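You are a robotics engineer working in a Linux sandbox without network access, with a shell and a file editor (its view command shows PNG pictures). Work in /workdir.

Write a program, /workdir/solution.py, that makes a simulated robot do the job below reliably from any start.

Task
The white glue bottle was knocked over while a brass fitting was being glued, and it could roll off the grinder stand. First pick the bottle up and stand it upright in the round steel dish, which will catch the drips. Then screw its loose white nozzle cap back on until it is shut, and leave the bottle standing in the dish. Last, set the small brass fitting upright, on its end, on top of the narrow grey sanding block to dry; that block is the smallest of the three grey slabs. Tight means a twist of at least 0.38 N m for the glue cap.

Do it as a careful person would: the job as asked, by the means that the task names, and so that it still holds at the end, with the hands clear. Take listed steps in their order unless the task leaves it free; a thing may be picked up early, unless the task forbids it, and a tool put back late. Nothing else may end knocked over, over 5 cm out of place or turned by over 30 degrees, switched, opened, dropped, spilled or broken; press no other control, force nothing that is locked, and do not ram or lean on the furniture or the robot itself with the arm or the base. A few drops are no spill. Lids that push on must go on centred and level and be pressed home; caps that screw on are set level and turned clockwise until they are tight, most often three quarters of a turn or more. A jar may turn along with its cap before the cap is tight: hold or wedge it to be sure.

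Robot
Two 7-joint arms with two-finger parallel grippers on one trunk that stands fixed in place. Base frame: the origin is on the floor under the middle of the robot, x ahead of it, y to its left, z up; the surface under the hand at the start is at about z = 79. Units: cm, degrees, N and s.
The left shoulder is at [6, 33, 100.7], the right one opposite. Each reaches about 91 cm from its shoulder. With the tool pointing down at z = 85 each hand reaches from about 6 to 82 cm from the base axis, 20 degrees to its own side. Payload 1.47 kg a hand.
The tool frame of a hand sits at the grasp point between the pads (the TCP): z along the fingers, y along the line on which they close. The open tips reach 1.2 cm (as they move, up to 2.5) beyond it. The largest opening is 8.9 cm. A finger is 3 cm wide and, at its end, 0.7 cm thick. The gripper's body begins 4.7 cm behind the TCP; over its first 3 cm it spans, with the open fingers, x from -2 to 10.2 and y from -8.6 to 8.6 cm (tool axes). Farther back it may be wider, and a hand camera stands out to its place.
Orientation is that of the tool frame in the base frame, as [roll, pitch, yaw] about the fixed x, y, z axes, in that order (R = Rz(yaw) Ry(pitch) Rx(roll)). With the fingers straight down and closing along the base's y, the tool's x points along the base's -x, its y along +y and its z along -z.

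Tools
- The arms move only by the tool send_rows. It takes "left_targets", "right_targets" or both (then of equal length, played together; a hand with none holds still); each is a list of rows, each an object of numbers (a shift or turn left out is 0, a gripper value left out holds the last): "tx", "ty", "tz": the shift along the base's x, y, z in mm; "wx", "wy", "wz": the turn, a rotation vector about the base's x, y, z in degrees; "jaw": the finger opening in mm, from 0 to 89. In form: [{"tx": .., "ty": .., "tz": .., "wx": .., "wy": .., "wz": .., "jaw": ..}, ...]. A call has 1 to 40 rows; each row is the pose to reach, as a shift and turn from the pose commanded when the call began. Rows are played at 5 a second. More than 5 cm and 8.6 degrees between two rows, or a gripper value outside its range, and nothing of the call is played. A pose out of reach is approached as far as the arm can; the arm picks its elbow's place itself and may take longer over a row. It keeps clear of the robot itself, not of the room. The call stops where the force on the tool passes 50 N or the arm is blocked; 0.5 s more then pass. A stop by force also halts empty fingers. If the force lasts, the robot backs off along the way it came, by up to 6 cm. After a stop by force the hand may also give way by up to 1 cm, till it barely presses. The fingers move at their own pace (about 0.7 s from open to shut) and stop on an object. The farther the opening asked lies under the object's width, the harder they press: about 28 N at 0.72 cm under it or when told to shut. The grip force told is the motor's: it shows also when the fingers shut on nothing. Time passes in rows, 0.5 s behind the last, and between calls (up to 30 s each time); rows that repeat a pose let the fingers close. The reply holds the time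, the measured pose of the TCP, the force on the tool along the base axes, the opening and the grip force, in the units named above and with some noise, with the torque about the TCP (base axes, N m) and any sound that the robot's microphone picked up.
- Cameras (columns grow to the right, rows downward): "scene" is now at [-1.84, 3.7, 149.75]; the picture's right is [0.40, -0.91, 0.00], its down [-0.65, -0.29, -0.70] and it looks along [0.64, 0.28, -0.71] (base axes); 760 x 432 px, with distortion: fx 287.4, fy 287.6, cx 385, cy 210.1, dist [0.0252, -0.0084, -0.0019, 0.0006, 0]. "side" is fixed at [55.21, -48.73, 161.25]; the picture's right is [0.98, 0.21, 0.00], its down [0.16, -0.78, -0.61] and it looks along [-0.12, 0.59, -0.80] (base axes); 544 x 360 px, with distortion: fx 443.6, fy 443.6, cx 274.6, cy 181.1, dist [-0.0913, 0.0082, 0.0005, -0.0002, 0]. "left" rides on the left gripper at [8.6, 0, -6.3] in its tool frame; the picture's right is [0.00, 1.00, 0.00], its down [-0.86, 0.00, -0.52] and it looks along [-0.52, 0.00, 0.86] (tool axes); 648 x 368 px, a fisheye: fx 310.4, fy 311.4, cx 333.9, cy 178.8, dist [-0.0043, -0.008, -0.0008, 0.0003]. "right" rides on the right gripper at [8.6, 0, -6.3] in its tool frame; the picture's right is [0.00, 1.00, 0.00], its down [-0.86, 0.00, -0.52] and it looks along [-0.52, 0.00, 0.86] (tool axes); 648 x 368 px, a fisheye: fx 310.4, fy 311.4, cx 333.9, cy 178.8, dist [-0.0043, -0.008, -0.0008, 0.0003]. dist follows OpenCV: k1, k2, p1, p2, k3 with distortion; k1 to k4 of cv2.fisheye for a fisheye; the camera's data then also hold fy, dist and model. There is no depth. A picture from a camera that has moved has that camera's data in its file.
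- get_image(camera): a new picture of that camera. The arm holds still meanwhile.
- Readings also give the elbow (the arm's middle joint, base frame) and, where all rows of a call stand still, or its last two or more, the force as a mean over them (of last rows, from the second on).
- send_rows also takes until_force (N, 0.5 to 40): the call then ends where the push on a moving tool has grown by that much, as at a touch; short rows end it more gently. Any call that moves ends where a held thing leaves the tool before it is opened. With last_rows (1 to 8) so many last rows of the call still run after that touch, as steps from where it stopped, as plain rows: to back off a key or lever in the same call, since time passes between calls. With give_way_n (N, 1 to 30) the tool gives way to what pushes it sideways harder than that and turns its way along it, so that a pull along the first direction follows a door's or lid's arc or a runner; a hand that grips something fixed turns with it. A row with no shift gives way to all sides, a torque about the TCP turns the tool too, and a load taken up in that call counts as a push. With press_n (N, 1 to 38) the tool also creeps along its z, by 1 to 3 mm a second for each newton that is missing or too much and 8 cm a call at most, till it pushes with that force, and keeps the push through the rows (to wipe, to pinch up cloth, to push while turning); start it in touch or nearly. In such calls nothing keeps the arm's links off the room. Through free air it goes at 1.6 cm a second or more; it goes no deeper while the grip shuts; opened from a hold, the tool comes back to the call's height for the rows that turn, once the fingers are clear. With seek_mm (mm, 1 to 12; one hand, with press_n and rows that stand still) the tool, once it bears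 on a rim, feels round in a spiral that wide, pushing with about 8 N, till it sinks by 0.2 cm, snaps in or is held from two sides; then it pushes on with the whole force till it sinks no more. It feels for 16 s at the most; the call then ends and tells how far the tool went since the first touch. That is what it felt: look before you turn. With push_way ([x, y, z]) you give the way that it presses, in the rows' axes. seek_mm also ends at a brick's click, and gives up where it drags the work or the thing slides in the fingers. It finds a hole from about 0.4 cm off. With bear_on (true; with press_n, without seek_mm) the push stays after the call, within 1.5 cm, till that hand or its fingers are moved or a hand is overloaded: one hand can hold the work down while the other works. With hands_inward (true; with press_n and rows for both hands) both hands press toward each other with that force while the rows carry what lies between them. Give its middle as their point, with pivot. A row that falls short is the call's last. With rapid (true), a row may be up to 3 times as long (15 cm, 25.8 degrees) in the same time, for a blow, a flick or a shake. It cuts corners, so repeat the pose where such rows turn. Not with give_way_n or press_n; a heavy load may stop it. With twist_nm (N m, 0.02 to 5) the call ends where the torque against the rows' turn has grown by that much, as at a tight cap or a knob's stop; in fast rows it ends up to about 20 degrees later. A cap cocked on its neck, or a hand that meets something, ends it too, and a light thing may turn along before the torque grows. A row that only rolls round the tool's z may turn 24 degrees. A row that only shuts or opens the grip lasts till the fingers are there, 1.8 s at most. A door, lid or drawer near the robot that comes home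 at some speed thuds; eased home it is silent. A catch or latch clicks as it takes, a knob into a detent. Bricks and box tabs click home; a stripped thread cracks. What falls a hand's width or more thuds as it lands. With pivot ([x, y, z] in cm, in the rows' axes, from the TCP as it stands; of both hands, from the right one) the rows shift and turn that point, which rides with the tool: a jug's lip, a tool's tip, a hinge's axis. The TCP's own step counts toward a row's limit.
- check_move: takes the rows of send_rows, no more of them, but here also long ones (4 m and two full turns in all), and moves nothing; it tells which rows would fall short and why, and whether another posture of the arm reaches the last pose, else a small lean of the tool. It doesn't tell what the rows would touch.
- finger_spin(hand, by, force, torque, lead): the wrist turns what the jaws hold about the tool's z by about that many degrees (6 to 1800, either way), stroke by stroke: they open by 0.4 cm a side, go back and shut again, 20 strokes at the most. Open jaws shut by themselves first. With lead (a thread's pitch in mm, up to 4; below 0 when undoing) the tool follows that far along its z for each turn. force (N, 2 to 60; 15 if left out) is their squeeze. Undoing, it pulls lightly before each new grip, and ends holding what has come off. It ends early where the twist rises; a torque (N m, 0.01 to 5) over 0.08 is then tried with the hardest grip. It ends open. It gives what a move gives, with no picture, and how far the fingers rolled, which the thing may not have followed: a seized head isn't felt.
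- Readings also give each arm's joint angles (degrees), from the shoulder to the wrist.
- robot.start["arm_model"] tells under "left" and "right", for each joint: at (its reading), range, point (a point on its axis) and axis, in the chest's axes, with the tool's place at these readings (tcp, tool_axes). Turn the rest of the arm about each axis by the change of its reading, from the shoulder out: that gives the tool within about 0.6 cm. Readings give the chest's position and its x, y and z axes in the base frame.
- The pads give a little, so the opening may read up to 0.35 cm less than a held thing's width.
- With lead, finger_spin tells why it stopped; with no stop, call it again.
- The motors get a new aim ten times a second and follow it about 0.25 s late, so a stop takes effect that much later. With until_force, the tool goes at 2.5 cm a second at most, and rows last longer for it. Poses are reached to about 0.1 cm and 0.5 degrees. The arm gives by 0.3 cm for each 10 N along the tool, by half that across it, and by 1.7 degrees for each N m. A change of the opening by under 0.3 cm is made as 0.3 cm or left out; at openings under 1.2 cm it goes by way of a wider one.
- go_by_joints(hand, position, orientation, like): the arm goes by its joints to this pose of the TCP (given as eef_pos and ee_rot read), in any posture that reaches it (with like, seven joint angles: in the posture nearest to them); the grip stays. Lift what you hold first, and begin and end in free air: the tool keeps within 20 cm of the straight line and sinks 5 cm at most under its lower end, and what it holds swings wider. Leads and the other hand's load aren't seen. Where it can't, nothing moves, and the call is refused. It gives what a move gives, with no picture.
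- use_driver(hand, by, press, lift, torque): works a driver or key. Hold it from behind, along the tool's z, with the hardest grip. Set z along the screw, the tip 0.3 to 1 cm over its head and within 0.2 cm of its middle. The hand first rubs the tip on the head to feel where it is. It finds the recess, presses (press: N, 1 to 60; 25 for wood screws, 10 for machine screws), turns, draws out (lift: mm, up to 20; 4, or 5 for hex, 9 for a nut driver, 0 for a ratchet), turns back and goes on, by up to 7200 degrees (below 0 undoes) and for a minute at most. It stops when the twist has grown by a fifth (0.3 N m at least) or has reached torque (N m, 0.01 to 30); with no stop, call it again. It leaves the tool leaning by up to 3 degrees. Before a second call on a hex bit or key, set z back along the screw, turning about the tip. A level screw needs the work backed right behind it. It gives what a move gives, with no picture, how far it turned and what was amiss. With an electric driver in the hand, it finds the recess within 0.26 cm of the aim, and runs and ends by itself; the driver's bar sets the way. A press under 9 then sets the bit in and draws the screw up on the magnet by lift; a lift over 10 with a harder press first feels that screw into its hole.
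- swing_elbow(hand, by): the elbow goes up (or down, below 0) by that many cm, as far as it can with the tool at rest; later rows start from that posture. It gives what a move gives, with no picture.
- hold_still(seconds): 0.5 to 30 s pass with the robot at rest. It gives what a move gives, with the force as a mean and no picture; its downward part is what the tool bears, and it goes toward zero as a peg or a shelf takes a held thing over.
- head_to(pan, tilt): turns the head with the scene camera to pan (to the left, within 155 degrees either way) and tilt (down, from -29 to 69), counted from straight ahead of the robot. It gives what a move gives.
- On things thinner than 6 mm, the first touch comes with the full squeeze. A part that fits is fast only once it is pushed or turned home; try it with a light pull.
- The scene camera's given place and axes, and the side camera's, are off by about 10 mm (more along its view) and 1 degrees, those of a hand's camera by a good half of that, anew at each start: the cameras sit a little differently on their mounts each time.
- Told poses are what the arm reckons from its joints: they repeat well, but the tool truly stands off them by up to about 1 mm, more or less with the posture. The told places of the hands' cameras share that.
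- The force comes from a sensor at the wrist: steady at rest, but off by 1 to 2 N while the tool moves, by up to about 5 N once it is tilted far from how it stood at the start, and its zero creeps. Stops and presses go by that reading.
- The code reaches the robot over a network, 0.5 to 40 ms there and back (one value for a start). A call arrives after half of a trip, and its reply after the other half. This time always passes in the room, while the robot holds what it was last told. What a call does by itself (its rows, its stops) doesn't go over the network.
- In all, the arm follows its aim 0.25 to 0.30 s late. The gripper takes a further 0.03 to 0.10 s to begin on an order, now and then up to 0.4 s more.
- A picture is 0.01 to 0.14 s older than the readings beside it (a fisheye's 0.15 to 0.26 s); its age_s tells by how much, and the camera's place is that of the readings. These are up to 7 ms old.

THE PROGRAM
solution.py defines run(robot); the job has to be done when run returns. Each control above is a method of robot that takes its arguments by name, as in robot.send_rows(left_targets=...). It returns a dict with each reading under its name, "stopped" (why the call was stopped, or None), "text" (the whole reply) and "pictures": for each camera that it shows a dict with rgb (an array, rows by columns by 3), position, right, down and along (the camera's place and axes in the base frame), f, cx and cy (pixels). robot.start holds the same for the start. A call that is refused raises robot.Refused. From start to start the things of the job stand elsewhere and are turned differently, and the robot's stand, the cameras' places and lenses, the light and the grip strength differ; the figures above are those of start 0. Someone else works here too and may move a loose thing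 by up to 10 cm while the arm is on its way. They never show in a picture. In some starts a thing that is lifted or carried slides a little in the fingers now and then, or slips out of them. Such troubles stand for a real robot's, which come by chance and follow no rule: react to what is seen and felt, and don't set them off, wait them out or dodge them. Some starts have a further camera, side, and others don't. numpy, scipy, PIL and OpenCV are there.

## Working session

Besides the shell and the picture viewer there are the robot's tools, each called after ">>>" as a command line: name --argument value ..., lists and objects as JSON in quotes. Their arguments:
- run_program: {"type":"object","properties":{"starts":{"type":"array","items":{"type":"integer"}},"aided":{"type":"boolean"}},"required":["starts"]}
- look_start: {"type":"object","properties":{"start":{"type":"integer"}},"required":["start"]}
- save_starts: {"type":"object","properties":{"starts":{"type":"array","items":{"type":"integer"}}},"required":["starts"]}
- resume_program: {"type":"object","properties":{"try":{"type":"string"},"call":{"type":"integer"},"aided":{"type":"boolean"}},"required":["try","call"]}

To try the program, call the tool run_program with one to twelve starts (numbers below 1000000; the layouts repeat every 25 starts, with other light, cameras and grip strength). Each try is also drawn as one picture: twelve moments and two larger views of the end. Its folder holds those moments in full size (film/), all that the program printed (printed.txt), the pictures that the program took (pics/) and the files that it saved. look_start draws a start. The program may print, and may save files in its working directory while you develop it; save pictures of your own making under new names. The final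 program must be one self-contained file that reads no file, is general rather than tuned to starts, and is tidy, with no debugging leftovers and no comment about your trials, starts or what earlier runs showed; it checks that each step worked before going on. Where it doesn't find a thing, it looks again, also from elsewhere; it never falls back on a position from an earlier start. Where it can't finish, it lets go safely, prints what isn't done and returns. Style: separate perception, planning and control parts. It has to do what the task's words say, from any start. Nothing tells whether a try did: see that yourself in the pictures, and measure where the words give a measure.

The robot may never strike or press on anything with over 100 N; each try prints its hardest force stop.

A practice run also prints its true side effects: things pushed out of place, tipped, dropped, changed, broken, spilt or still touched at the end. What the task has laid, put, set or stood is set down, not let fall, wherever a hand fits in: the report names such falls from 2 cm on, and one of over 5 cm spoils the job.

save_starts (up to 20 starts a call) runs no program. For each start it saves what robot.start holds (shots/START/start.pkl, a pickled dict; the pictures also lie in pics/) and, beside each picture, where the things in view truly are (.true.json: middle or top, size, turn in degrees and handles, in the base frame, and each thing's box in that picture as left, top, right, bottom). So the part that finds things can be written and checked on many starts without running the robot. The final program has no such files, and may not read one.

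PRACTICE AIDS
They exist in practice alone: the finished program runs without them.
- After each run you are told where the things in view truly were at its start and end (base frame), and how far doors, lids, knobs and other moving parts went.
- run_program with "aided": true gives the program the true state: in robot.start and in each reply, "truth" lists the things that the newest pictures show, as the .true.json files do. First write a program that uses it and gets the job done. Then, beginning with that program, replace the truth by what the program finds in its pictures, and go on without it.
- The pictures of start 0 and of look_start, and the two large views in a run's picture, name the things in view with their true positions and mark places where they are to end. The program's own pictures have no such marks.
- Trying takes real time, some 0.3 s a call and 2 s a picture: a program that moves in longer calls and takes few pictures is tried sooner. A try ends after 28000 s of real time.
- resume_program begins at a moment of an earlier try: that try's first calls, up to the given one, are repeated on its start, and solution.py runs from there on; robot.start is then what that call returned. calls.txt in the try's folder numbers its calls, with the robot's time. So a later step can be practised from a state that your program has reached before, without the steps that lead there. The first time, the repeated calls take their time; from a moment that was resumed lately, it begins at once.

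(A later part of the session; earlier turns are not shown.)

```bash
cd /workdir; mkdir -p dev; cat > dev/summ.py <<'E'
import json,pickle,glob,os,sys
names=['wood glue bottle','steel parts dish','glue cap','brass fitting','grey sanding block']
for i in range(40):
    if not os.path.exists(f'shots/{i}'): continue
    th={}
    for f in glob.glob(f'shots/{i}/pics/*.true.json'):
        for t in json.load(open(f))['things']: th[t['name']]=t
    s=pickle.load(open(f'shots/{i}/start.pkl','rb'))
    print(i,list(s['pictures']),s['left_eef_pos'],s['right_eef_pos'],s['head pan, tilt'],s['chest position'])
    for n in names:
        t=th.get(n)
        print('   ',n, t and (t['centre'],t['size'],t['tilt'],t['yaw'],t['foot_top_z']))
    print('    others:',[n for n in th if n not in names])
E
python3 dev/summ.py
```

```text
0 ['scene', 'right', 'left', 'side'] [41.79, 19.91, 103.87] [37.21, -12.04, 111.7] [23.8, 45.6] [0.01, 0.0, 100.7]
    wood glue bottle ([39.3, 10.1, 82.6], [7.2, 7.2, 16.6], 90, -90.0, [78.4, 86.7])
    steel parts dish ([52.9, -10.7, 81.1], [12.0, 11.7, 4.2], 0, -174.0, [79.0, 83.2])
    glue cap ([40.0, -10.0, 81.1], [3.6, 3.6, 4.2], 0, -90.0, [79.0, 83.2])
    brass fitting ([50.0, 6.0, 80.6], [2.8, 2.4, 3.2], 0, -90.0, [79.0, 82.2])
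    grey sanding block ([73.2, 1.6, 84.0], [20.0, 8.3, 4.0], 0, -145.0, [82.0, 86.0])
    others: ['fittings box', 'eye shield', 'tool rest', 'clear fittings pack', 'concrete paver', 'tool rest clamp knob', 'grey lapping stone', 'grinding wheel', 'belt roller', 'grinder switch', 'wide pine packer']
1 ['scene', 'right', 'left', 'side'] [44.58, 35.3, 103.82] [45.35, -9.23, 104.38] [17.2, 57.7] [-0.0, 0.01, 100.7]
    wood glue bottle ([34.3, 15.1, 82.6], [7.2, 7.2, 16.6], 90, -90.0, [78.4, 86.7])
    steel parts dish ([45.4, -0.8, 81.1], [12.0, 11.7, 4.2], 0, 176.0, [79.0, 83.2])
    glue cap ([35.0, -5.0, 81.1], [3.6, 3.6, 4.2], 0, -90.0, [79.0, 83.2])
    brass fitting ([45.0, 11.0, 80.6], [2.8, 2.4, 3.2], 0, -90.0, [79.0, 82.2])
    grey sanding block ([68.2, 6.6, 84.0], [20.0, 8.3, 4.0], 0, -145.0, [82.0, 86.0])
    others: ['eye shield', 'tool rest', 'tool rest clamp knob', 'grinding wheel', 'fittings box', 'concrete paver', 'grey lapping stone', 'grinder switch', 'clear fittings pack', 'belt roller', 'orange rag']
2 ['scene', 'right', 'left', 'side'] [49.42, 30.54, 102.41] [37.93, -9.54, 108.57] [-21.9, 46.0] [-0.02, -0.0, 100.7]
    wood glue bottle ([44.3, 10.1, 82.6], [7.2, 7.2, 16.6], 90, -90.0, [78.4, 86.7])
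    steel parts dish ([60.3, -6.7, 81.1], [12.0, 11.7, 4.2], 0, 90.0, [79.0, 83.2])
    glue cap ([45.0, -10.0, 81.1], [3.6, 3.6, 4.2], 0, -90.0, [79.0, 83.2])
    brass fitting ([55.0, 6.0, 80.6], [2.8, 2.4, 3.2], 0, -90.0, [79.0, 82.2])
    grey sanding block ([78.2, 1.6, 84.0], [20.0, 8.3, 4.0], 0, -145.0, [82.0, 86.0])
    others: ['concrete paver', 'fittings box', 'grey lapping stone', 'eye shield', 'tool rest', 'clear fittings pack', 'tool rest clamp knob', 'rusty steel wedge', 'belt roller', 'grinding wheel', 'grinder switch']
3 ['scene', 'right', 'left', 'side'] [40.71, 22.11, 105.53] [37.78, -10.19, 106.05] [2.5, 58.5] [-0.0, 0.0, 100.69]
    wood glue bottle ([34.3, 15.1, 82.6], [7.2, 7.2, 16.6], 90, -90.0, [78.4, 86.7])
    steel parts dish ([46.8, -6.0, 81.1], [12.0, 11.7, 4.2], 0, -14.0, [79.0, 83.2])
    glue cap ([35.0, -5.0, 81.1], [3.6, 3.6, 4.2], 0, -90.0, [79.0, 83.2])
    brass fitting ([45.0, 11.0, 80.6], [2.8, 2.4, 3.2], 0, -90.0, [79.0, 82.2])
    grey sanding block ([68.2, 6.6, 84.0], [20.0, 8.3, 4.0], 0, -145.0, [82.0, 86.0])
    others: ['eye shield', 'tool rest', 'tool rest clamp knob', 'fittings box', 'grinding wheel', 'clear fittings pack', 'grinder switch', 'belt roller', 'concrete paver', 'grey lapping stone', 'wide pine packer']
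4 ['scene', 'right', 'left', 'side'] [37.82, 26.61, 107.67] [38.09, -9.23, 109.95] [4.8, 57.9] [-0.02, 0.0, 100.68]
    wood glue bottle ([44.3, 15.1, 82.6], [7.2, 7.2, 16.6], 90, -90.0, [78.4, 86.7])
    steel parts dish ([55.4, -4.6, 81.1], [12.0, 11.7, 4.2], 0, -76.0, [79.0, 83.2])
    glue cap ([45.0, -5.0, 81.1], [3.6, 3.6, 4.2], 0, -90.0, [79.0, 83.2])
    brass fitting ([55.0, 11.0, 80.6], [2.8, 2.4, 3.2], 0, -90.0, [79.0, 82.2])
    grey sanding block ([78.1, 6.7, 84.0], [20.0, 8.3, 4.0], 0, -145.0, [82.0, 86.0])
    others: ['eye shield', 'tool rest', 'tool rest clamp knob', 'fittings box', 'belt roller', 'grinding wheel', 'concrete paver', 'grinder switch', 'clear fittings pack', 'grey lapping stone']
5 ['scene', 'right', 'left', 'side'] [40.99, 21.53, 103.22] [36.3, -14.6, 108.13] [-8.3, 55.8] [-0.0, -0.01, 100.69]
    wood glue bottle ([39.3, 10.1, 82.6], [7.2, 7.2, 16.6], 90, -90.0, [78.4, 86.7])
    steel parts dish ([53.3, -8.0, 81.1], [12.0, 11.7, 4.2], 0, -95.0, [79.0, 83.2])
    glue cap ([40.0, -10.0, 81.1], [3.6, 3.6, 4.2], 0, -90.0, [79.0, 83.2])
    brass fitting ([50.0, 6.0, 80.6], [2.8, 2.4, 3.2], 0, -90.0, [79.0, 82.2])
    grey sanding block ([73.2, 1.6, 84.0], [20.0, 8.3, 4.0], 0, -145.0, [82.0, 86.0])
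    others: ['fittings box', 'eye shield', 'tool rest', 'tool rest clamp knob', 'concrete paver', 'clear fittings pack', 'belt roller', 'grey lapping stone', 'grinding wheel', 'grinder switch', 'wide pine packer']
6 ['scene', 'right', 'left', 'side'] [34.93, 17.6, 112.03] [43.47, -15.92, 107.13] [19.4, 55.4] [-0.0, -0.01, 100.71]
    wood glue bottle ([39.3, 10.1, 82.6], [7.2, 7.2, 16.6], 90, -90.0, [78.4, 86.7])
    steel parts dish ([52.2, -9.6, 81.1], [12.0, 11.7, 4.2], 0, -178.0, [79.0, 83.2])
    glue cap ([40.0, -10.0, 81.1], [3.6, 3.6, 4.2], 0, -90.0, [79.0, 83.2])
    brass fitting ([50.0, 6.0, 80.6], [2.8, 2.4, 3.2], 0, -90.0, [79.0, 82.2])
    grey sanding block ([73.2, 1.6, 84.0], [20.0, 8.3, 4.0], 0, -145.0, [82.0, 86.0])
    others: ['eye shield', 'tool rest', 'tool rest clamp knob', 'grinding wheel', 'grinder switch', 'belt roller', 'fittings box', 'clear fittings pack', 'concrete paver', 'orange rag', 'wide pine packer']
7 ['scene', 'right', 'left', 'side'] [44.01, 31.43, 106.05] [38.53, -6.87, 109.25] [-5.4, 46.8] [-0.0, 0.01, 100.7]
    wood glue bottle ([39.3, 15.1, 82.6], [7.2, 7.2, 16.6], 90, -90.0, [78.4, 86.7])
    steel parts dish ([52.9, -2.9, 81.1], [12.0, 11.7, 4.2], 0, -78.0, [79.0, 83.2])
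    glue cap ([40.0, -5.0, 81.1], [3.6, 3.6, 4.2], 0, -90.0, [79.0, 83.2])
    brass fitting ([50.0, 11.0, 80.6], [2.8, 2.4, 3.2], 0, -90.0, [79.0, 82.2])
    grey sanding block ([73.1, 6.7, 84.0], [20.0, 8.3, 4.0], 0, -145.0, [82.0, 86.0])
    others: ['eye shield', 'fittings box', 'tool rest', 'tool rest clamp knob', 'concrete paver', 'grey lapping stone', 'clear fittings pack', 'grinding wheel', 'belt roller', 'grinder switch', 'rusty steel wedge']
8 ['scene', 'right', 'left', 'side'] [37.52, 11.27, 106.57] [42.95, -17.16, 104.17] [-7.1, 53.8] [0.01, 0.01, 100.69]
    wood glue bottle ([34.3, 5.1, 82.6], [7.2, 7.2, 16.6], 90, -90.0, [78.4, 86.7])
    steel parts dish ([44.8, -15.5, 81.1], [12.0, 11.7, 4.2], 0, -7.0, [79.0, 83.2])
    glue cap ([35.0, -15.0, 81.1], [3.6, 3.6, 4.2], 0, -90.0, [79.0, 83.2])
    brass fitting ([45.0, 1.0, 80.6], [2.8, 2.4, 3.2], 0, -90.0, [79.0, 82.2])
    grey sanding block ([68.1, -3.4, 84.0], [20.0, 8.3, 4.0], 0, -145.0, [82.0, 86.0])
    others: ['eye shield', 'tool rest', 'tool rest clamp knob', 'grinding wheel', 'fittings box', 'grinder switch', 'clear fittings pack', 'concrete paver', 'belt roller', 'orange rag', 'grey lapping stone']
9 ['scene', 'right', 'left', 'side'] [40.51, 30.28, 104.39] [52.48, -8.36, 104.92] [28.6, 57.0] [0.0, 0.01, 100.69]
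    wood glue bottle ([34.3, 15.1, 82.6], [7.2, 7.2, 16.6], 90, -90.0, [78.4, 86.7])
    steel parts dish ([46.4, -4.3, 81.1], [12.0, 11.7, 4.2], 0, 87.0, [79.0, 83.2])
    glue cap ([35.0, -5.0, 81.1], [3.6, 3.6, 4.2], 0, -90.0, [79.0, 83.2])
    brass fitting ([45.0, 11.0, 80.6], [2.8, 2.4, 3.2], 0, -90.0, [79.0, 82.2])
    grey sanding block ([68.1, 6.7, 84.0], [20.0, 8.3, 4.0], 0, -145.0, [82.0, 86.0])
    others: ['eye shield', 'grinding wheel', 'tool rest', 'tool rest clamp knob', 'fittings box', 'concrete paver', 'grinder switch', 'grey lapping stone', 'clear fittings pack', 'orange rag', 'wide pine packer']
10 ['scene', 'right', 'left', 'side'] [44.01, 14.12, 102.32] [43.52, -16.02, 102.64] [-18.9, 42.7] [-0.02, 0.01, 100.71]
    wood glue bottle ([44.3, 5.1, 82.6], [7.2, 7.2, 16.6], 90, -90.0, [78.4, 86.7])
    steel parts dish ([56.9, -13.9, 81.1], [12.0, 11.7, 4.2], 0, -132.0, [79.0, 83.2])
    glue cap ([45.0, -15.0, 81.1], [3.6, 3.6, 4.2], 0, -90.0, [79.0, 83.2])
    brass fitting ([55.0, 1.0, 80.6], [2.8, 2.4, 3.2], 0, -90.0, [79.0, 82.2])
    grey sanding block ([78.1, -3.4, 84.0], [20.0, 8.3, 4.0], 0, -145.0, [82.0, 86.0])
    others: ['tool rest', 'tool rest clamp knob', 'eye shield', 'fittings box', 'grinding wheel', 'concrete paver', 'clear fittings pack', 'grinder switch', 'belt roller', 'grey lapping stone', 'wide pine packer']
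11 ['scene', 'right', 'left', 'side'] [39.95, 23.39, 108.04] [43.81, -14.81, 106.26] [18.0, 55.6] [0.02, 0.01, 100.71]
    wood glue bottle ([44.3, 10.1, 82.6], [7.2, 7.2, 16.6], 90, -90.0, [78.4, 86.7])
    steel parts dish ([56.8, -11.3, 81.1], [12.0, 11.7, 4.2], 0, -173.0, [79.0, 83.2])
    glue cap ([45.0, -10.0, 81.1], [3.6, 3.6, 4.2], 0, -90.0, [79.0, 83.2])
    brass fitting ([55.0, 6.0, 80.6], [2.8, 2.4, 3.2], 0, -90.0, [79.0, 82.2])
    grey sanding block ([78.1, 1.7, 84.0], [20.0, 8.3, 4.0], 0, -145.0, [82.0, 86.0])
    others: ['eye shield', 'tool rest', 'tool rest clamp knob', 'grinding wheel', 'belt roller', 'fittings box', 'grinder switch', 'concrete paver', 'clear fittings pack', 'grey lapping stone']
12 ['scene', 'right', 'left', 'side'] [36.59, 14.0, 109.31] [37.97, -9.49, 107.47] [-10.4, 49.0] [-0.02, 0.0, 100.72]
    wood glue bottle ([34.3, 10.1, 82.6], [7.2, 7.2, 16.6], 90, -90.0, [78.4, 86.7])
    steel parts dish ([46.4, -9.2, 81.1], [12.0, 11.7, 4.2], 0, 34.0, [79.0, 83.2])
    glue cap ([35.0, -10.0, 81.1], [3.6, 3.6, 4.2], 0, -90.0, [79.0, 83.2])
    brass fitting ([45.0, 6.0, 80.6], [2.8, 2.4, 3.2], 0, -90.0, [79.0, 82.2])
    grey sanding block ([68.2, 1.6, 84.0], [20.0, 8.3, 4.0], 0, -145.0, [82.0, 86.0])
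    others: ['eye shield', 'tool rest', 'tool rest clamp knob', 'fittings box', 'grinding wheel', 'clear fittings pack', 'grinder switch', 'belt roller', 'concrete paver', 'grey lapping stone', 'wide pine packer']
13 ['scene', 'right', 'left', 'side'] [36.66, 28.22, 107.78] [44.55, -12.51, 105.76] [-2.4, 50.0] [0.02, -0.02, 100.7]
    wood glue bottle ([39.3, 15.1, 82.6], [7.2, 7.2, 16.6], 90, -90.0, [78.4, 86.7])
    steel parts dish ([50.5, -5.1, 81.1], [12.0, 11.7, 4.2], 0, -9.0, [79.0, 83.2])
    glue cap ([40.0, -5.0, 81.1], [3.6, 3.6, 4.2], 0, -90.0, [79.0, 83.2])
    brass fitting ([50.0, 11.0, 80.6], [2.8, 2.4, 3.2], 0, -90.0, [79.0, 82.2])
    grey sanding block ([73.1, 6.7, 84.0], [20.0, 8.3, 4.0], 0, -145.0, [82.0, 86.0])
    others: ['eye shield', 'tool rest', 'tool rest clamp knob', 'grinding wheel', 'grinder switch', 'belt roller', 'fittings box', 'concrete paver', 'clear fittings pack', 'grey lapping stone', 'orange rag']
14 ['scene', 'right', 'left', 'side'] [41.09, 21.35, 109.14] [37.87, -9.88, 112.16] [-10.2, 61.7] [0.01, -0.0, 100.69]
    wood glue bottle ([39.3, 15.1, 82.6], [7.2, 7.2, 16.6], 90, -90.0, [78.4, 86.7])
    steel parts dish ([50.7, -1.5, 81.1], [12.0, 11.7, 4.2], 0, 87.0, [79.0, 83.2])
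    glue cap ([40.0, -5.0, 81.1], [3.6, 3.6, 4.2], 0, -90.0, [79.0, 83.2])
    brass fitting ([50.0, 11.0, 80.6], [2.8, 2.4, 3.2], 0, -90.0, [79.0, 82.2])
    grey sanding block ([73.1, 6.7, 84.0], [20.0, 8.3, 4.0], 0, -145.0, [82.0, 86.0])
    others: ['eye shield', 'fittings box', 'tool rest', 'tool rest clamp knob', 'clear fittings pack', 'grinding wheel', 'belt roller', 'concrete paver', 'grinder switch', 'grey lapping stone']
15 ['scene', 'right', 'left', 'side'] [34.26, 18.98, 110.66] [36.58, -13.98, 112.69] [20.9, 45.6] [-0.01, -0.01, 100.7]
    wood glue bottle ([34.3, 10.1, 82.6], [7.2, 7.2, 16.6], 90, -90.0, [78.4, 86.7])
    steel parts dish ([46.6, -10.4, 81.1], [12.0, 11.7, 4.2], 0, 49.0, [79.0, 83.2])
    glue cap ([35.0, -10.0, 81.1], [3.6, 3.6, 4.2], 0, -90.0, [79.0, 83.2])
    brass fitting ([45.0, 6.0, 80.6], [2.8, 2.4, 3.2], 0, -90.0, [79.0, 82.2])
    grey sanding block ([68.2, 1.6, 84.0], [20.0, 8.3, 4.0], 0, -145.0, [82.0, 86.0])
    others: ['eye shield', 'tool rest', 'tool rest clamp knob', 'fittings box', 'grinding wheel', 'belt roller', 'clear fittings pack', 'grinder switch', 'concrete paver', 'grey lapping stone']
16 ['scene', 'right', 'left', 'side'] [44.63, 12.18, 103.09] [41.08, -21.38, 103.06] [-10.0, 48.6] [0.0, 0.0, 100.71]
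    wood glue bottle ([39.3, 5.1, 82.6], [7.2, 7.2, 16.6], 90, -90.0, [78.4, 86.7])
    steel parts dish ([50.1, -14.8, 81.1], [12.0, 11.7, 4.2], 0, -12.0, [79.0, 83.2])
    glue cap ([40.0, -15.0, 81.1], [3.6, 3.6, 4.2], 0, -90.0, [79.0, 83.2])
    brass fitting ([50.0, 1.0, 80.6], [2.8, 2.4, 3.2], 0, -90.0, [79.0, 82.2])
    grey sanding block ([73.1, -3.4, 84.0], [20.0, 8.3, 4.0], 0, -145.0, [82.0, 86.0])
    others: ['tool rest', 'tool rest clamp knob', 'eye shield', 'fittings box', 'grinding wheel', 'clear fittings pack', 'belt roller', 'grinder switch', 'concrete paver', 'grey lapping stone', 'wide pine packer']
17 ['scene', 'right', 'left', 'side'] [36.24, 14.96, 109.21] [35.69, -16.11, 112.66] [-10.7, 57.1] [0.01, -0.0, 100.72]
    wood glue bottle ([39.3, 10.1, 82.6], [7.2, 7.2, 16.6], 90, -90.0, [78.4, 86.7])
    steel parts dish ([50.0, -5.7, 81.1], [12.0, 11.7, 4.2], 0, -11.0, [79.0, 83.2])
    glue cap ([40.0, -10.0, 81.1], [3.6, 3.6, 4.2], 0, -90.0, [79.0, 83.2])
    brass fitting ([50.0, 6.0, 80.6], [2.8, 2.4, 3.2], 0, -90.0, [79.0, 82.2])
    grey sanding block ([73.2, 1.6, 84.0], [20.0, 8.3, 4.0], 0, -145.0, [82.0, 86.0])
    others: ['eye shield', 'tool rest', 'tool rest clamp knob', 'fittings box', 'belt roller', 'grinding wheel', 'clear fittings pack', 'grinder switch', 'concrete paver', 'grey lapping stone']
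18 ['scene', 'right', 'left', 'side'] [37.24, 12.05, 107.44] [42.5, -18.34, 103.88] [-0.8, 53.0] [0.0, -0.02, 100.7]
    wood glue bottle ([44.3, 5.1, 82.6], [7.2, 7.2, 16.6], 90, -90.0, [78.4, 86.7])
    steel parts dish ([57.0, -14.1, 81.1], [12.0, 11.7, 4.2], 0, 0.0, [79.0, 83.2])
    glue cap ([45.0, -15.0, 81.1], [3.6, 3.6, 4.2], 0, -90.0, [79.0, 83.2])
    brass fitting ([55.0, 1.0, 80.6], [2.8, 2.4, 3.2], 0, -90.0, [79.0, 82.2])
    grey sanding block ([78.1, -3.4, 84.0], [20.0, 8.3, 4.0], 0, -145.0, [82.0, 86.0])
    others: ['tool rest', 'tool rest clamp knob', 'eye shield', 'grinding wheel', 'belt roller', 'grinder switch', 'fittings box', 'concrete paver', 'clear fittings pack', 'grey lapping stone']
19 ['scene', 'right', 'left', 'side'] [44.13, 14.03, 102.26] [42.77, -26.32, 104.4] [-36.8, 67.7] [0.0, -0.0, 100.7]
    wood glue bottle ([39.3, 5.1, 82.6], [7.2, 7.2, 16.6], 90, -90.0, [78.4, 86.7])
    steel parts dish ([39.5, -28.7, 81.1], [12.0, 11.7, 4.2], 0, 72.0, [79.0, 83.2])
    glue cap ([40.0, -15.0, 81.1], [3.6, 3.6, 4.2], 0, -90.0, [79.0, 83.2])
    brass fitting ([50.0, 1.0, 80.6], [2.8, 2.4, 3.2], 0, -90.0, [79.0, 82.2])
    grey sanding block ([73.1, -3.4, 84.0], [20.0, 8.3, 4.0], 0, -145.0, [82.0, 86.0])
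    others: ['eye shield', 'tool rest', 'tool rest clamp knob', 'fittings box', 'belt roller', 'grinding wheel', 'grinder switch', 'clear fittings pack', 'concrete paver', 'grey lapping stone', 'wide pine packer']
20 ['scene', 'right', 'left', 'side'] [35.72, 16.08, 109.21] [44.33, -13.37, 104.97] [-25.1, 45.5] [0.01, -0.01, 100.71]
    wood glue bottle ([44.3, 10.1, 82.6], [7.2, 7.2, 16.6], 90, -90.0, [78.4, 86.7])
    steel parts dish ([57.1, -9.4, 81.1], [12.0, 11.7, 4.2], 0, -84.0, [79.0, 83.2])
    glue cap ([45.0, -10.0, 81.1], [3.6, 3.6, 4.2], 0, -90.0, [79.0, 83.2])
    brass fitting ([55.0, 6.0, 80.6], [2.8, 2.4, 3.2], 0, -90.0, [79.0, 82.2])
    grey sanding block ([78.2, 1.6, 84.0], [20.0, 8.3, 4.0], 0, -145.0, [82.0, 86.0])
    others: ['tool rest', 'eye shield', 'tool rest clamp knob', 'grinding wheel', 'belt roller', 'grinder switch', 'fittings box', 'concrete paver', 'clear fittings pack', 'orange rag', 'wide pine packer']
21 ['scene', 'right', 'left', 'side'] [35.2, 17.16, 112.92] [41.77, -19.98, 106.86] [10.9, 55.5] [0.01, 0.0, 100.71]
    wood glue bottle ([39.3, 10.1, 82.6], [7.2, 7.2, 16.6], 90, -90.0, [78.4, 86.7])
    steel parts dish ([49.7, -11.9, 81.1], [12.0, 11.7, 4.2], 0, 97.0, [79.0, 83.2])
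    glue cap ([40.0, -10.0, 81.1], [3.6, 3.6, 4.2], 0, -90.0, [79.0, 83.2])
    brass fitting ([50.0, 6.0, 80.6], [2.8, 2.4, 3.2], 0, -90.0, [79.0, 82.2])
    grey sanding block ([73.2, 1.6, 84.0], [20.0, 8.3, 4.0], 0, -145.0, [82.0, 86.0])
    others: ['eye shield', 'tool rest', 'tool rest clamp knob', 'belt roller', 'grinding wheel', 'grinder switch', 'fittings box', 'clear fittings pack', 'concrete paver', 'orange rag', 'grey lapping stone']
22 ['scene', 'right', 'left', 'side'] [42.61, 18.15, 102.53] [37.35, -11.83, 113.14] [15.0, 51.6] [-0.01, 0.0, 100.7]
    wood glue bottle ([39.3, 10.1, 82.6], [7.2, 7.2, 16.6], 90, -90.0, [78.4, 86.7])
    steel parts dish ([49.6, -10.4, 81.1], [12.0, 11.7, 4.2], 0, 0.0, [79.0, 83.2])
    glue cap ([40.0, -10.0, 81.1], [3.6, 3.6, 4.2], 0, -90.0, [79.0, 83.2])
    brass fitting ([50.0, 6.0, 80.6], [2.8, 2.4, 3.2], 0, -90.0, [79.0, 82.2])
    grey sanding block ([73.2, 1.6, 84.0], [20.0, 8.3, 4.0], 0, -145.0, [82.0, 86.0])
    others: ['fittings box', 'eye shield', 'clear fittings pack', 'concrete paver', 'tool rest', 'tool rest clamp knob', 'grey lapping stone', 'grinding wheel', 'belt roller', 'grinder switch', 'wide pine packer']
23 ['scene', 'right', 'left', 'side'] [40.31, 28.23, 103.22] [44.63, -12.23, 104.88] [0.0, 47.5] [0.01, -0.01, 100.7]
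    wood glue bottle ([44.3, 15.1, 82.6], [7.2, 7.2, 16.6], 90, -90.0, [78.4, 86.7])
    steel parts dish ([56.2, -2.7, 81.1], [12.0, 11.7, 4.2], 0, 93.0, [79.0, 83.2])
    glue cap ([45.0, -5.0, 81.1], [3.6, 3.6, 4.2], 0, -90.0, [79.0, 83.2])
    brass fitting ([55.0, 11.0, 80.6], [2.8, 2.4, 3.2], 0, -90.0, [79.0, 82.2])
    grey sanding block ([78.2, 6.6, 84.0], [20.0, 8.3, 4.0], 0, -145.0, [82.0, 86.0])
    others: ['tool rest', 'eye shield', 'tool rest clamp knob', 'belt roller', 'grinding wheel', 'fittings box', 'grinder switch', 'concrete paver', 'clear fittings pack', 'grey lapping stone', 'orange rag']
24 ['scene', 'right', 'left', 'side'] [39.61, 23.95, 109.26] [37.84, -10.04, 109.18] [23.7, 49.9] [0.01, 0.0, 100.7]
    wood glue bottle ([39.3, 15.1, 82.6], [7.2, 7.2, 16.6], 90, -90.0, [78.4, 86.7])
    steel parts dish ([55.0, 0.7, 81.1], [12.0, 11.7, 4.2], 0, -178.0, [79.0, 83.2])
    glue cap ([40.0, -5.0, 81.1], [3.6, 3.6, 4.2], 0, -90.0, [79.0, 83.2])
    brass fitting ([50.0, 11.0, 80.6], [2.8, 2.4, 3.2], 0, -90.0, [79.0, 82.2])
    grey sanding block ([73.2, 6.6, 84.0], [20.0, 8.3, 4.0], 0, -145.0, [82.0, 86.0])
    others: ['eye shield', 'tool rest', 'tool rest clamp knob', 'fittings box', 'belt roller', 'grinding wheel', 'clear fittings pack', 'grinder switch', 'concrete paver', 'grey lapping stone']
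25 ['scene', 'right', 'left', 'side'] [41.79, 19.97, 107.57] [37.36, -11.77, 108.6] [-18.5, 57.7] [0.0, -0.02, 100.7]
    wood glue bottle ([39.3, 10.1, 82.6], [7.2, 7.2, 16.6], 90, -90.0, [78.4, 86.7])
    steel parts dish ([52.9, -10.7, 81.1], [12.0, 11.7, 4.2], 0, -174.0, [79.0, 83.2])
    glue cap ([40.0, -10.0, 81.1], [3.6, 3.6, 4.2], 0, -90.0, [79.0, 83.2])
    brass fitting ([50.0, 6.0, 80.6], [2.8, 2.4, 3.2], 0, -90.0, [79.0, 82.2])
    grey sanding block ([73.2, 1.6, 84.0], [20.0, 8.3, 4.0], 0, -145.0, [82.0, 86.0])
    others: ['eye shield', 'fittings box', 'tool rest', 'tool rest clamp knob', 'clear fittings pack', 'concrete paver', 'grinding wheel', 'belt roller', 'grey lapping stone', 'grinder switch']
26 ['scene', 'right', 'left', 'side'] [37.18, 27.62, 108.31] [38.9, -4.59, 105.2] [30.1, 51.3] [-0.01, -0.0, 100.7]
    wood glue bottle ([34.3, 15.1, 82.6], [7.2, 7.2, 16.6], 90, -90.0, [78.4, 86.7])
    steel parts dish ([45.4, -0.8, 81.1], [12.0, 11.7, 4.2], 0, 176.0, [79.0, 83.2])
    glue cap ([35.0, -5.0, 81.1], [3.6, 3.6, 4.2], 0, -90.0, [79.0, 83.2])
    brass fitting ([45.0, 11.0, 80.6], [2.8, 2.4, 3.2], 0, -90.0, [79.0, 82.2])
    grey sanding block ([68.2, 6.6, 84.0], [20.0, 8.3, 4.0], 0, -145.0, [82.0, 86.0])
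    others: ['eye shield', 'tool rest', 'tool rest clamp knob', 'grinding wheel', 'fittings box', 'grinder switch', 'concrete paver', 'clear fittings pack', 'grey lapping stone', 'belt roller', 'wide pine packer']
27 ['scene', 'right', 'left', 'side'] [35.85, 15.75, 109.34] [44.62, -12.31, 104.52] [-12.6, 47.0] [-0.01, 0.0, 100.7]
    wood glue bottle ([44.3, 10.1, 82.6], [7.2, 7.2, 16.6], 90, -90.0, [78.4, 86.7])
    steel parts dish ([60.3, -6.7, 81.1], [12.0, 11.7, 4.2], 0, 90.0, [79.0, 83.2])
    glue cap ([45.0, -10.0, 81.1], [3.6, 3.6, 4.2], 0, -90.0, [79.0, 83.2])
    brass fitting ([55.0, 6.0, 80.6], [2.8, 2.4, 3.2], 0, -90.0, [79.0, 82.2])
    grey sanding block ([78.2, 1.6, 84.0], [20.0, 8.3, 4.0], 0, -145.0, [82.0, 86.0])
    others: ['tool rest', 'eye shield', 'tool rest clamp knob', 'grinding wheel', 'grinder switch', 'belt roller', 'fittings box', 'clear fittings pack', 'concrete paver', 'orange rag', 'wide pine packer']
28 ['scene', 'right', 'left', 'side'] [40.31, 22.7, 103.25] [38.51, -7.3, 112.52] [2.1, 53.0] [0.01, 0.01, 100.71]
    wood glue bottle ([34.3, 15.1, 82.6], [7.2, 7.2, 16.6], 90, -90.0, [78.4, 86.7])
    steel parts dish ([46.8, -6.0, 81.1], [12.0, 11.7, 4.2], 0, -14.0, [79.0, 83.2])
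    glue cap ([35.0, -5.0, 81.1], [3.6, 3.6, 4.2], 0, -90.0, [79.0, 83.2])
    brass fitting ([45.0, 11.0, 80.6], [2.8, 2.4, 3.2], 0, -90.0, [79.0, 82.2])
    grey sanding block ([68.1, 6.7, 84.0], [20.0, 8.3, 4.0], 0, -145.0, [82.0, 86.0])
    others: ['eye shield', 'fittings box', 'clear fittings pack', 'tool rest', 'tool rest clamp knob', 'concrete paver', 'grinding wheel', 'grey lapping stone', 'grinder switch', 'belt roller', 'wide pine packer']
29 ['scene', 'right', 'left', 'side'] [37.39, 27.31, 111.64] [49.49, -8.66, 109.98] [-16.3, 52.0] [-0.0, 0.0, 100.71]
    wood glue bottle ([44.3, 15.1, 82.6], [7.2, 7.2, 16.6], 90, -90.0, [78.4, 86.7])
    steel parts dish ([55.4, -4.6, 81.1], [12.0, 11.7, 4.2], 0, -76.0, [79.0, 83.2])
    glue cap ([45.0, -5.0, 81.1], [3.6, 3.6, 4.2], 0, -90.0, [79.0, 83.2])
    brass fitting ([55.0, 11.0, 80.6], [2.8, 2.4, 3.2], 0, -90.0, [79.0, 82.2])
    grey sanding block ([78.2, 6.6, 84.0], [20.0, 8.3, 4.0], 0, -145.0, [82.0, 86.0])
    others: ['eye shield', 'tool rest', 'tool rest clamp knob', 'grinding wheel', 'grinder switch', 'belt roller', 'fittings box', 'concrete paver', 'orange rag', 'clear fittings pack', 'grey lapping stone']
30 ['scene', 'right', 'left', 'side'] [34.83, 18.1, 112.45] [42.23, -18.9, 107.73] [9.3, 52.7] [0.0, 0.01, 100.71]
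    wood glue bottle ([39.3, 10.1, 82.6], [7.2, 7.2, 16.6], 90, -90.0, [78.4, 86.7])
    steel parts dish ([53.3, -8.0, 81.1], [12.0, 11.7, 4.2], 0, -95.0, [79.0, 83.2])
    glue cap ([40.0, -10.0, 81.1], [3.6, 3.6, 4.2], 0, -90.0, [79.0, 83.2])
    brass fitting ([50.0, 6.0, 80.6], [2.8, 2.4, 3.2], 0, -90.0, [79.0, 82.2])
    grey sanding block ([73.2, 1.6, 84.0], [20.0, 8.3, 4.0], 0, -145.0, [82.0, 86.0])
    others: ['eye shield', 'tool rest', 'tool rest clamp knob', 'grinding wheel', 'belt roller', 'grinder switch', 'fittings box', 'clear fittings pack', 'concrete paver', 'orange rag', 'grey lapping stone']
31 ['scene', 'right', 'left', 'side'] [35.88, 15.65, 111.16] [44.84, -11.64, 105.61] [-0.9, 45.0] [0.01, 0.01, 100.69]
    wood glue bottle ([39.3, 10.1, 82.6], [7.2, 7.2, 16.6], 90, -90.0, [78.4, 86.7])
    steel parts dish ([52.2, -9.6, 81.1], [12.0, 11.7, 4.2], 0, -178.0, [79.0, 83.2])
    glue cap ([40.0, -10.0, 81.1], [3.6, 3.6, 4.2], 0, -90.0, [79.0, 83.2])
    brass fitting ([50.0, 6.0, 80.6], [2.8, 2.4, 3.2], 0, -90.0, [79.0, 82.2])
    grey sanding block ([73.2, 1.6, 84.0], [20.0, 8.3, 4.0], 0, -145.0, [82.0, 86.0])
    others: ['eye shield', 'tool rest', 'tool rest clamp knob', 'grinding wheel', 'grinder switch', 'fittings box', 'belt roller', 'clear fittings pack', 'orange rag', 'wide pine packer', 'concrete paver']
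32 ['scene', 'right', 'left', 'side'] [39.68, 23.67, 105.85] [44.75, -11.82, 105.47] [24.7, 45.7] [0.01, -0.01, 100.72]
    wood glue bottle ([39.3, 15.1, 82.6], [7.2, 7.2, 16.6], 90, -90.0, [78.4, 86.7])
    steel parts dish ([52.9, -2.9, 81.1], [12.0, 11.7, 4.2], 0, -78.0, [79.0, 83.2])
    glue cap ([40.0, -5.0, 81.1], [3.6, 3.6, 4.2], 0, -90.0, [79.0, 83.2])
    brass fitting ([50.0, 11.0, 80.6], [2.8, 2.4, 3.2], 0, -90.0, [79.0, 82.2])
    grey sanding block ([73.2, 6.6, 84.0], [20.0, 8.3, 4.0], 0, -145.0, [82.0, 86.0])
    others: ['eye shield', 'tool rest', 'tool rest clamp knob', 'grinding wheel', 'fittings box', 'grinder switch', 'belt roller', 'clear fittings pack', 'concrete paver', 'grey lapping stone', 'orange rag']
33 ['scene', 'right', 'left', 'side'] [36.22, 14.84, 110.62] [36.51, -14.21, 109.99] [8.3, 55.4] [-0.02, -0.01, 100.68]
    wood glue bottle ([34.3, 5.1, 82.6], [7.2, 7.2, 16.6], 90, -90.0, [78.4, 86.7])
    steel parts dish ([44.8, -15.5, 81.1], [12.0, 11.7, 4.2], 0, -7.0, [79.0, 83.2])
    glue cap ([35.0, -15.0, 81.1], [3.6, 3.6, 4.2], 0, -90.0, [79.0, 83.2])
    brass fitting ([45.0, 1.0, 80.6], [2.8, 2.4, 3.2], 0, -90.0, [79.0, 82.2])
    grey sanding block ([68.1, -3.4, 84.0], [20.0, 8.3, 4.0], 0, -145.0, [82.0, 86.0])
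    others: ['eye shield', 'tool rest', 'tool rest clamp knob', 'fittings box', 'grinding wheel', 'clear fittings pack', 'concrete paver', 'grinder switch', 'grey lapping stone', 'belt roller', 'wide pine packer']
34 ['scene', 'right', 'left', 'side'] [42.14, 32.87, 105.33] [38.42, -7.71, 108.42] [-1.7, 57.0] [-0.01, -0.01, 100.71]
    wood glue bottle ([34.3, 15.1, 82.6], [7.2, 7.2, 16.6], 90, -90.0, [78.4, 86.7])
    steel parts dish ([46.4, -4.3, 81.1], [12.0, 11.7, 4.2], 0, 87.0, [79.0, 83.2])
    glue cap ([35.0, -5.0, 81.1], [3.6, 3.6, 4.2], 0, -90.0, [79.0, 83.2])
    brass fitting ([45.0, 11.0, 80.6], [2.8, 2.4, 3.2], 0, -90.0, [79.0, 82.2])
    grey sanding block ([68.2, 6.6, 84.0], [20.0, 8.3, 4.0], 0, -145.0, [82.0, 86.0])
    others: ['eye shield', 'tool rest', 'fittings box', 'tool rest clamp knob', 'concrete paver', 'grey lapping stone', 'grinding wheel', 'clear fittings pack', 'grinder switch', 'belt roller', 'rusty steel wedge']
35 ['scene', 'right', 'left', 'side'] [35.36, 16.82, 109.95] [35.83, -15.8, 108.62] [6.2, 54.9] [-0.01, 0.01, 100.69]
    wood glue bottle ([44.3, 5.1, 82.6], [7.2, 7.2, 16.6], 90, -90.0, [78.4, 86.7])
    steel parts dish ([56.9, -13.9, 81.1], [12.0, 11.7, 4.2], 0, -132.0, [79.0, 83.2])
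    glue cap ([45.0, -15.0, 81.1], [3.6, 3.6, 4.2], 0, -90.0, [79.0, 83.2])
    brass fitting ([55.0, 1.0, 80.6], [2.8, 2.4, 3.2], 0, -90.0, [79.0, 82.2])
    grey sanding block ([78.1, -3.4, 84.0], [20.0, 8.3, 4.0], 0, -145.0, [82.0, 86.0])
    others: ['tool rest', 'eye shield', 'tool rest clamp knob', 'belt roller', 'fittings box', 'grinding wheel', 'grinder switch', 'concrete paver', 'clear fittings pack', 'grey lapping stone']
36 ['scene', 'right', 'left', 'side'] [36.19, 14.95, 112.14] [37.34, -11.67, 111.68] [-22.8, 48.1] [0.01, 0.02, 100.7]
    wood glue bottle ([44.3, 10.1, 82.6], [7.2, 7.2, 16.6], 90, -90.0, [78.4, 86.7])
    steel parts dish ([56.8, -11.3, 81.1], [12.0, 11.7, 4.2], 0, -173.0, [79.0, 83.2])
    glue cap ([45.0, -10.0, 81.1], [3.6, 3.6, 4.2], 0, -90.0, [79.0, 83.2])
    brass fitting ([55.0, 6.0, 80.6], [2.8, 2.4, 3.2], 0, -90.0, [79.0, 82.2])
    grey sanding block ([78.2, 1.6, 84.0], [20.0, 8.3, 4.0], 0, -145.0, [82.0, 86.0])
    others: ['eye shield', 'tool rest', 'tool rest clamp knob', 'belt roller', 'fittings box', 'grinding wheel', 'grinder switch', 'clear fittings pack', 'concrete paver']
37 ['scene', 'right', 'left', 'side'] [41.82, 19.75, 105.67] [37.38, -11.76, 111.95] [14.4, 50.1] [0.01, 0.01, 100.68]
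    wood glue bottle ([34.3, 10.1, 82.6], [7.2, 7.2, 16.6], 90, -90.0, [78.4, 86.7])
    steel parts dish ([46.4, -9.2, 81.1], [12.0, 11.7, 4.2], 0, 34.0, [79.0, 83.2])
    glue cap ([35.0, -10.0, 81.1], [3.6, 3.6, 4.2], 0, -90.0, [79.0, 83.2])
    brass fitting ([45.0, 6.0, 80.6], [2.8, 2.4, 3.2], 0, -90.0, [79.0, 82.2])
    grey sanding block ([68.2, 1.6, 84.0], [20.0, 8.3, 4.0], 0, -145.0, [82.0, 86.0])
    others: ['eye shield', 'fittings box', 'tool rest', 'clear fittings pack', 'tool rest clamp knob', 'concrete paver', 'grey lapping stone', 'grinding wheel', 'grinder switch', 'belt roller', 'wide pine packer']
38 ['scene', 'right', 'left', 'side'] [40.33, 22.68, 103.75] [44.81, -11.59, 103.14] [-3.8, 54.1] [0.01, 0.0, 100.69]
    wood glue bottle ([39.3, 15.1, 82.6], [7.2, 7.2, 16.6], 90, -90.0, [78.4, 86.7])
    steel parts dish ([50.5, -5.1, 81.1], [12.0, 11.7, 4.2], 0, -9.0, [79.0, 83.2])
    glue cap ([40.0, -5.0, 81.1], [3.6, 3.6, 4.2], 0, -90.0, [79.0, 83.2])
    brass fitting ([50.0, 11.0, 80.6], [2.8, 2.4, 3.2], 0, -90.0, [79.0, 82.2])
    grey sanding block ([73.1, 6.7, 84.0], [20.0, 8.3, 4.0], 0, -145.0, [82.0, 86.0])
    others: ['eye shield', 'tool rest', 'tool rest clamp knob', 'grinding wheel', 'fittings box', 'grinder switch', 'belt roller', 'clear fittings pack', 'concrete paver', 'grey lapping stone', 'orange rag']
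39 ['scene', 'right', 'left', 'side'] [34.21, 19.26, 112.56] [37.32, -11.83, 107.18] [-10.3, 59.8] [-0.01, -0.01, 100.7]
    wood glue bottle ([39.3, 15.1, 82.6], [7.2, 7.2, 16.6], 90, -90.0, [78.4, 86.7])
    steel parts dish ([50.7, -1.5, 81.1], [12.0, 11.7, 4.2], 0, 87.0, [79.0, 83.2])
    glue cap ([40.0, -5.0, 81.1], [3.6, 3.6, 4.2], 0, -90.0, [79.0, 83.2])
    brass fitting ([50.0, 11.0, 80.6], [2.8, 2.4, 3.2], 0, -90.0, [79.0, 82.2])
    grey sanding block ([73.2, 6.6, 84.0], [20.0, 8.3, 4.0], 0, -145.0, [82.0, 86.0])
    others: ['eye shield', 'tool rest', 'tool rest clamp knob', 'belt roller', 'grinding wheel', 'grinder switch', 'fittings box', 'clear fittings pack', 'concrete paver']
```

```bash
cd /workdir; cat > dev/mont.py <<'E'
import pickle,sys,cv2,numpy as np
def mont(ids,cam,cols,scale,out):
    ims=[]
    for i in ids:
        s=pickle.load(open(f'shots/{i}/start.pkl','rb'))
        im=s['pictures'][cam]['rgb'][...,::-1].copy()
        im=cv2.resize(im,None,fx=scale,fy=scale,interpolation=cv2.INTER_CUBIC)
        cv2.putText(im,str(i),(5,25),0,0.9,(0,255,255),2)
        ims.append(im)
    H=max(i.shape[0] for i in ims);W=max(i.shape[1] for i in ims)
    rows=(len(ims)+cols-1)//cols
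    M=np.zeros((rows*H,cols*W,3),np.uint8)
    for k,im in enumerate(ims): M[k//cols*H:k//cols*H+im.shape[0],k%cols*W:k%cols*W+im.shape[1]]=im
    cv2.imwrite(out,M)
if __name__=='__main__':
    mont(eval(sys.argv[1]),sys.argv[2],int(sys.argv[3]),float(sys.argv[4]),sys.argv[5])
E
python3 dev/mont.py "[0]" side 1 3 /tmp/a.png; python3 dev/mont.py "[0]" scene 1 2.4 /tmp/b.png;  python3 dev/mont.py "[0,19,2,8]" right 2 1.4 /tmp/c.png
```

```text
(no output)
```

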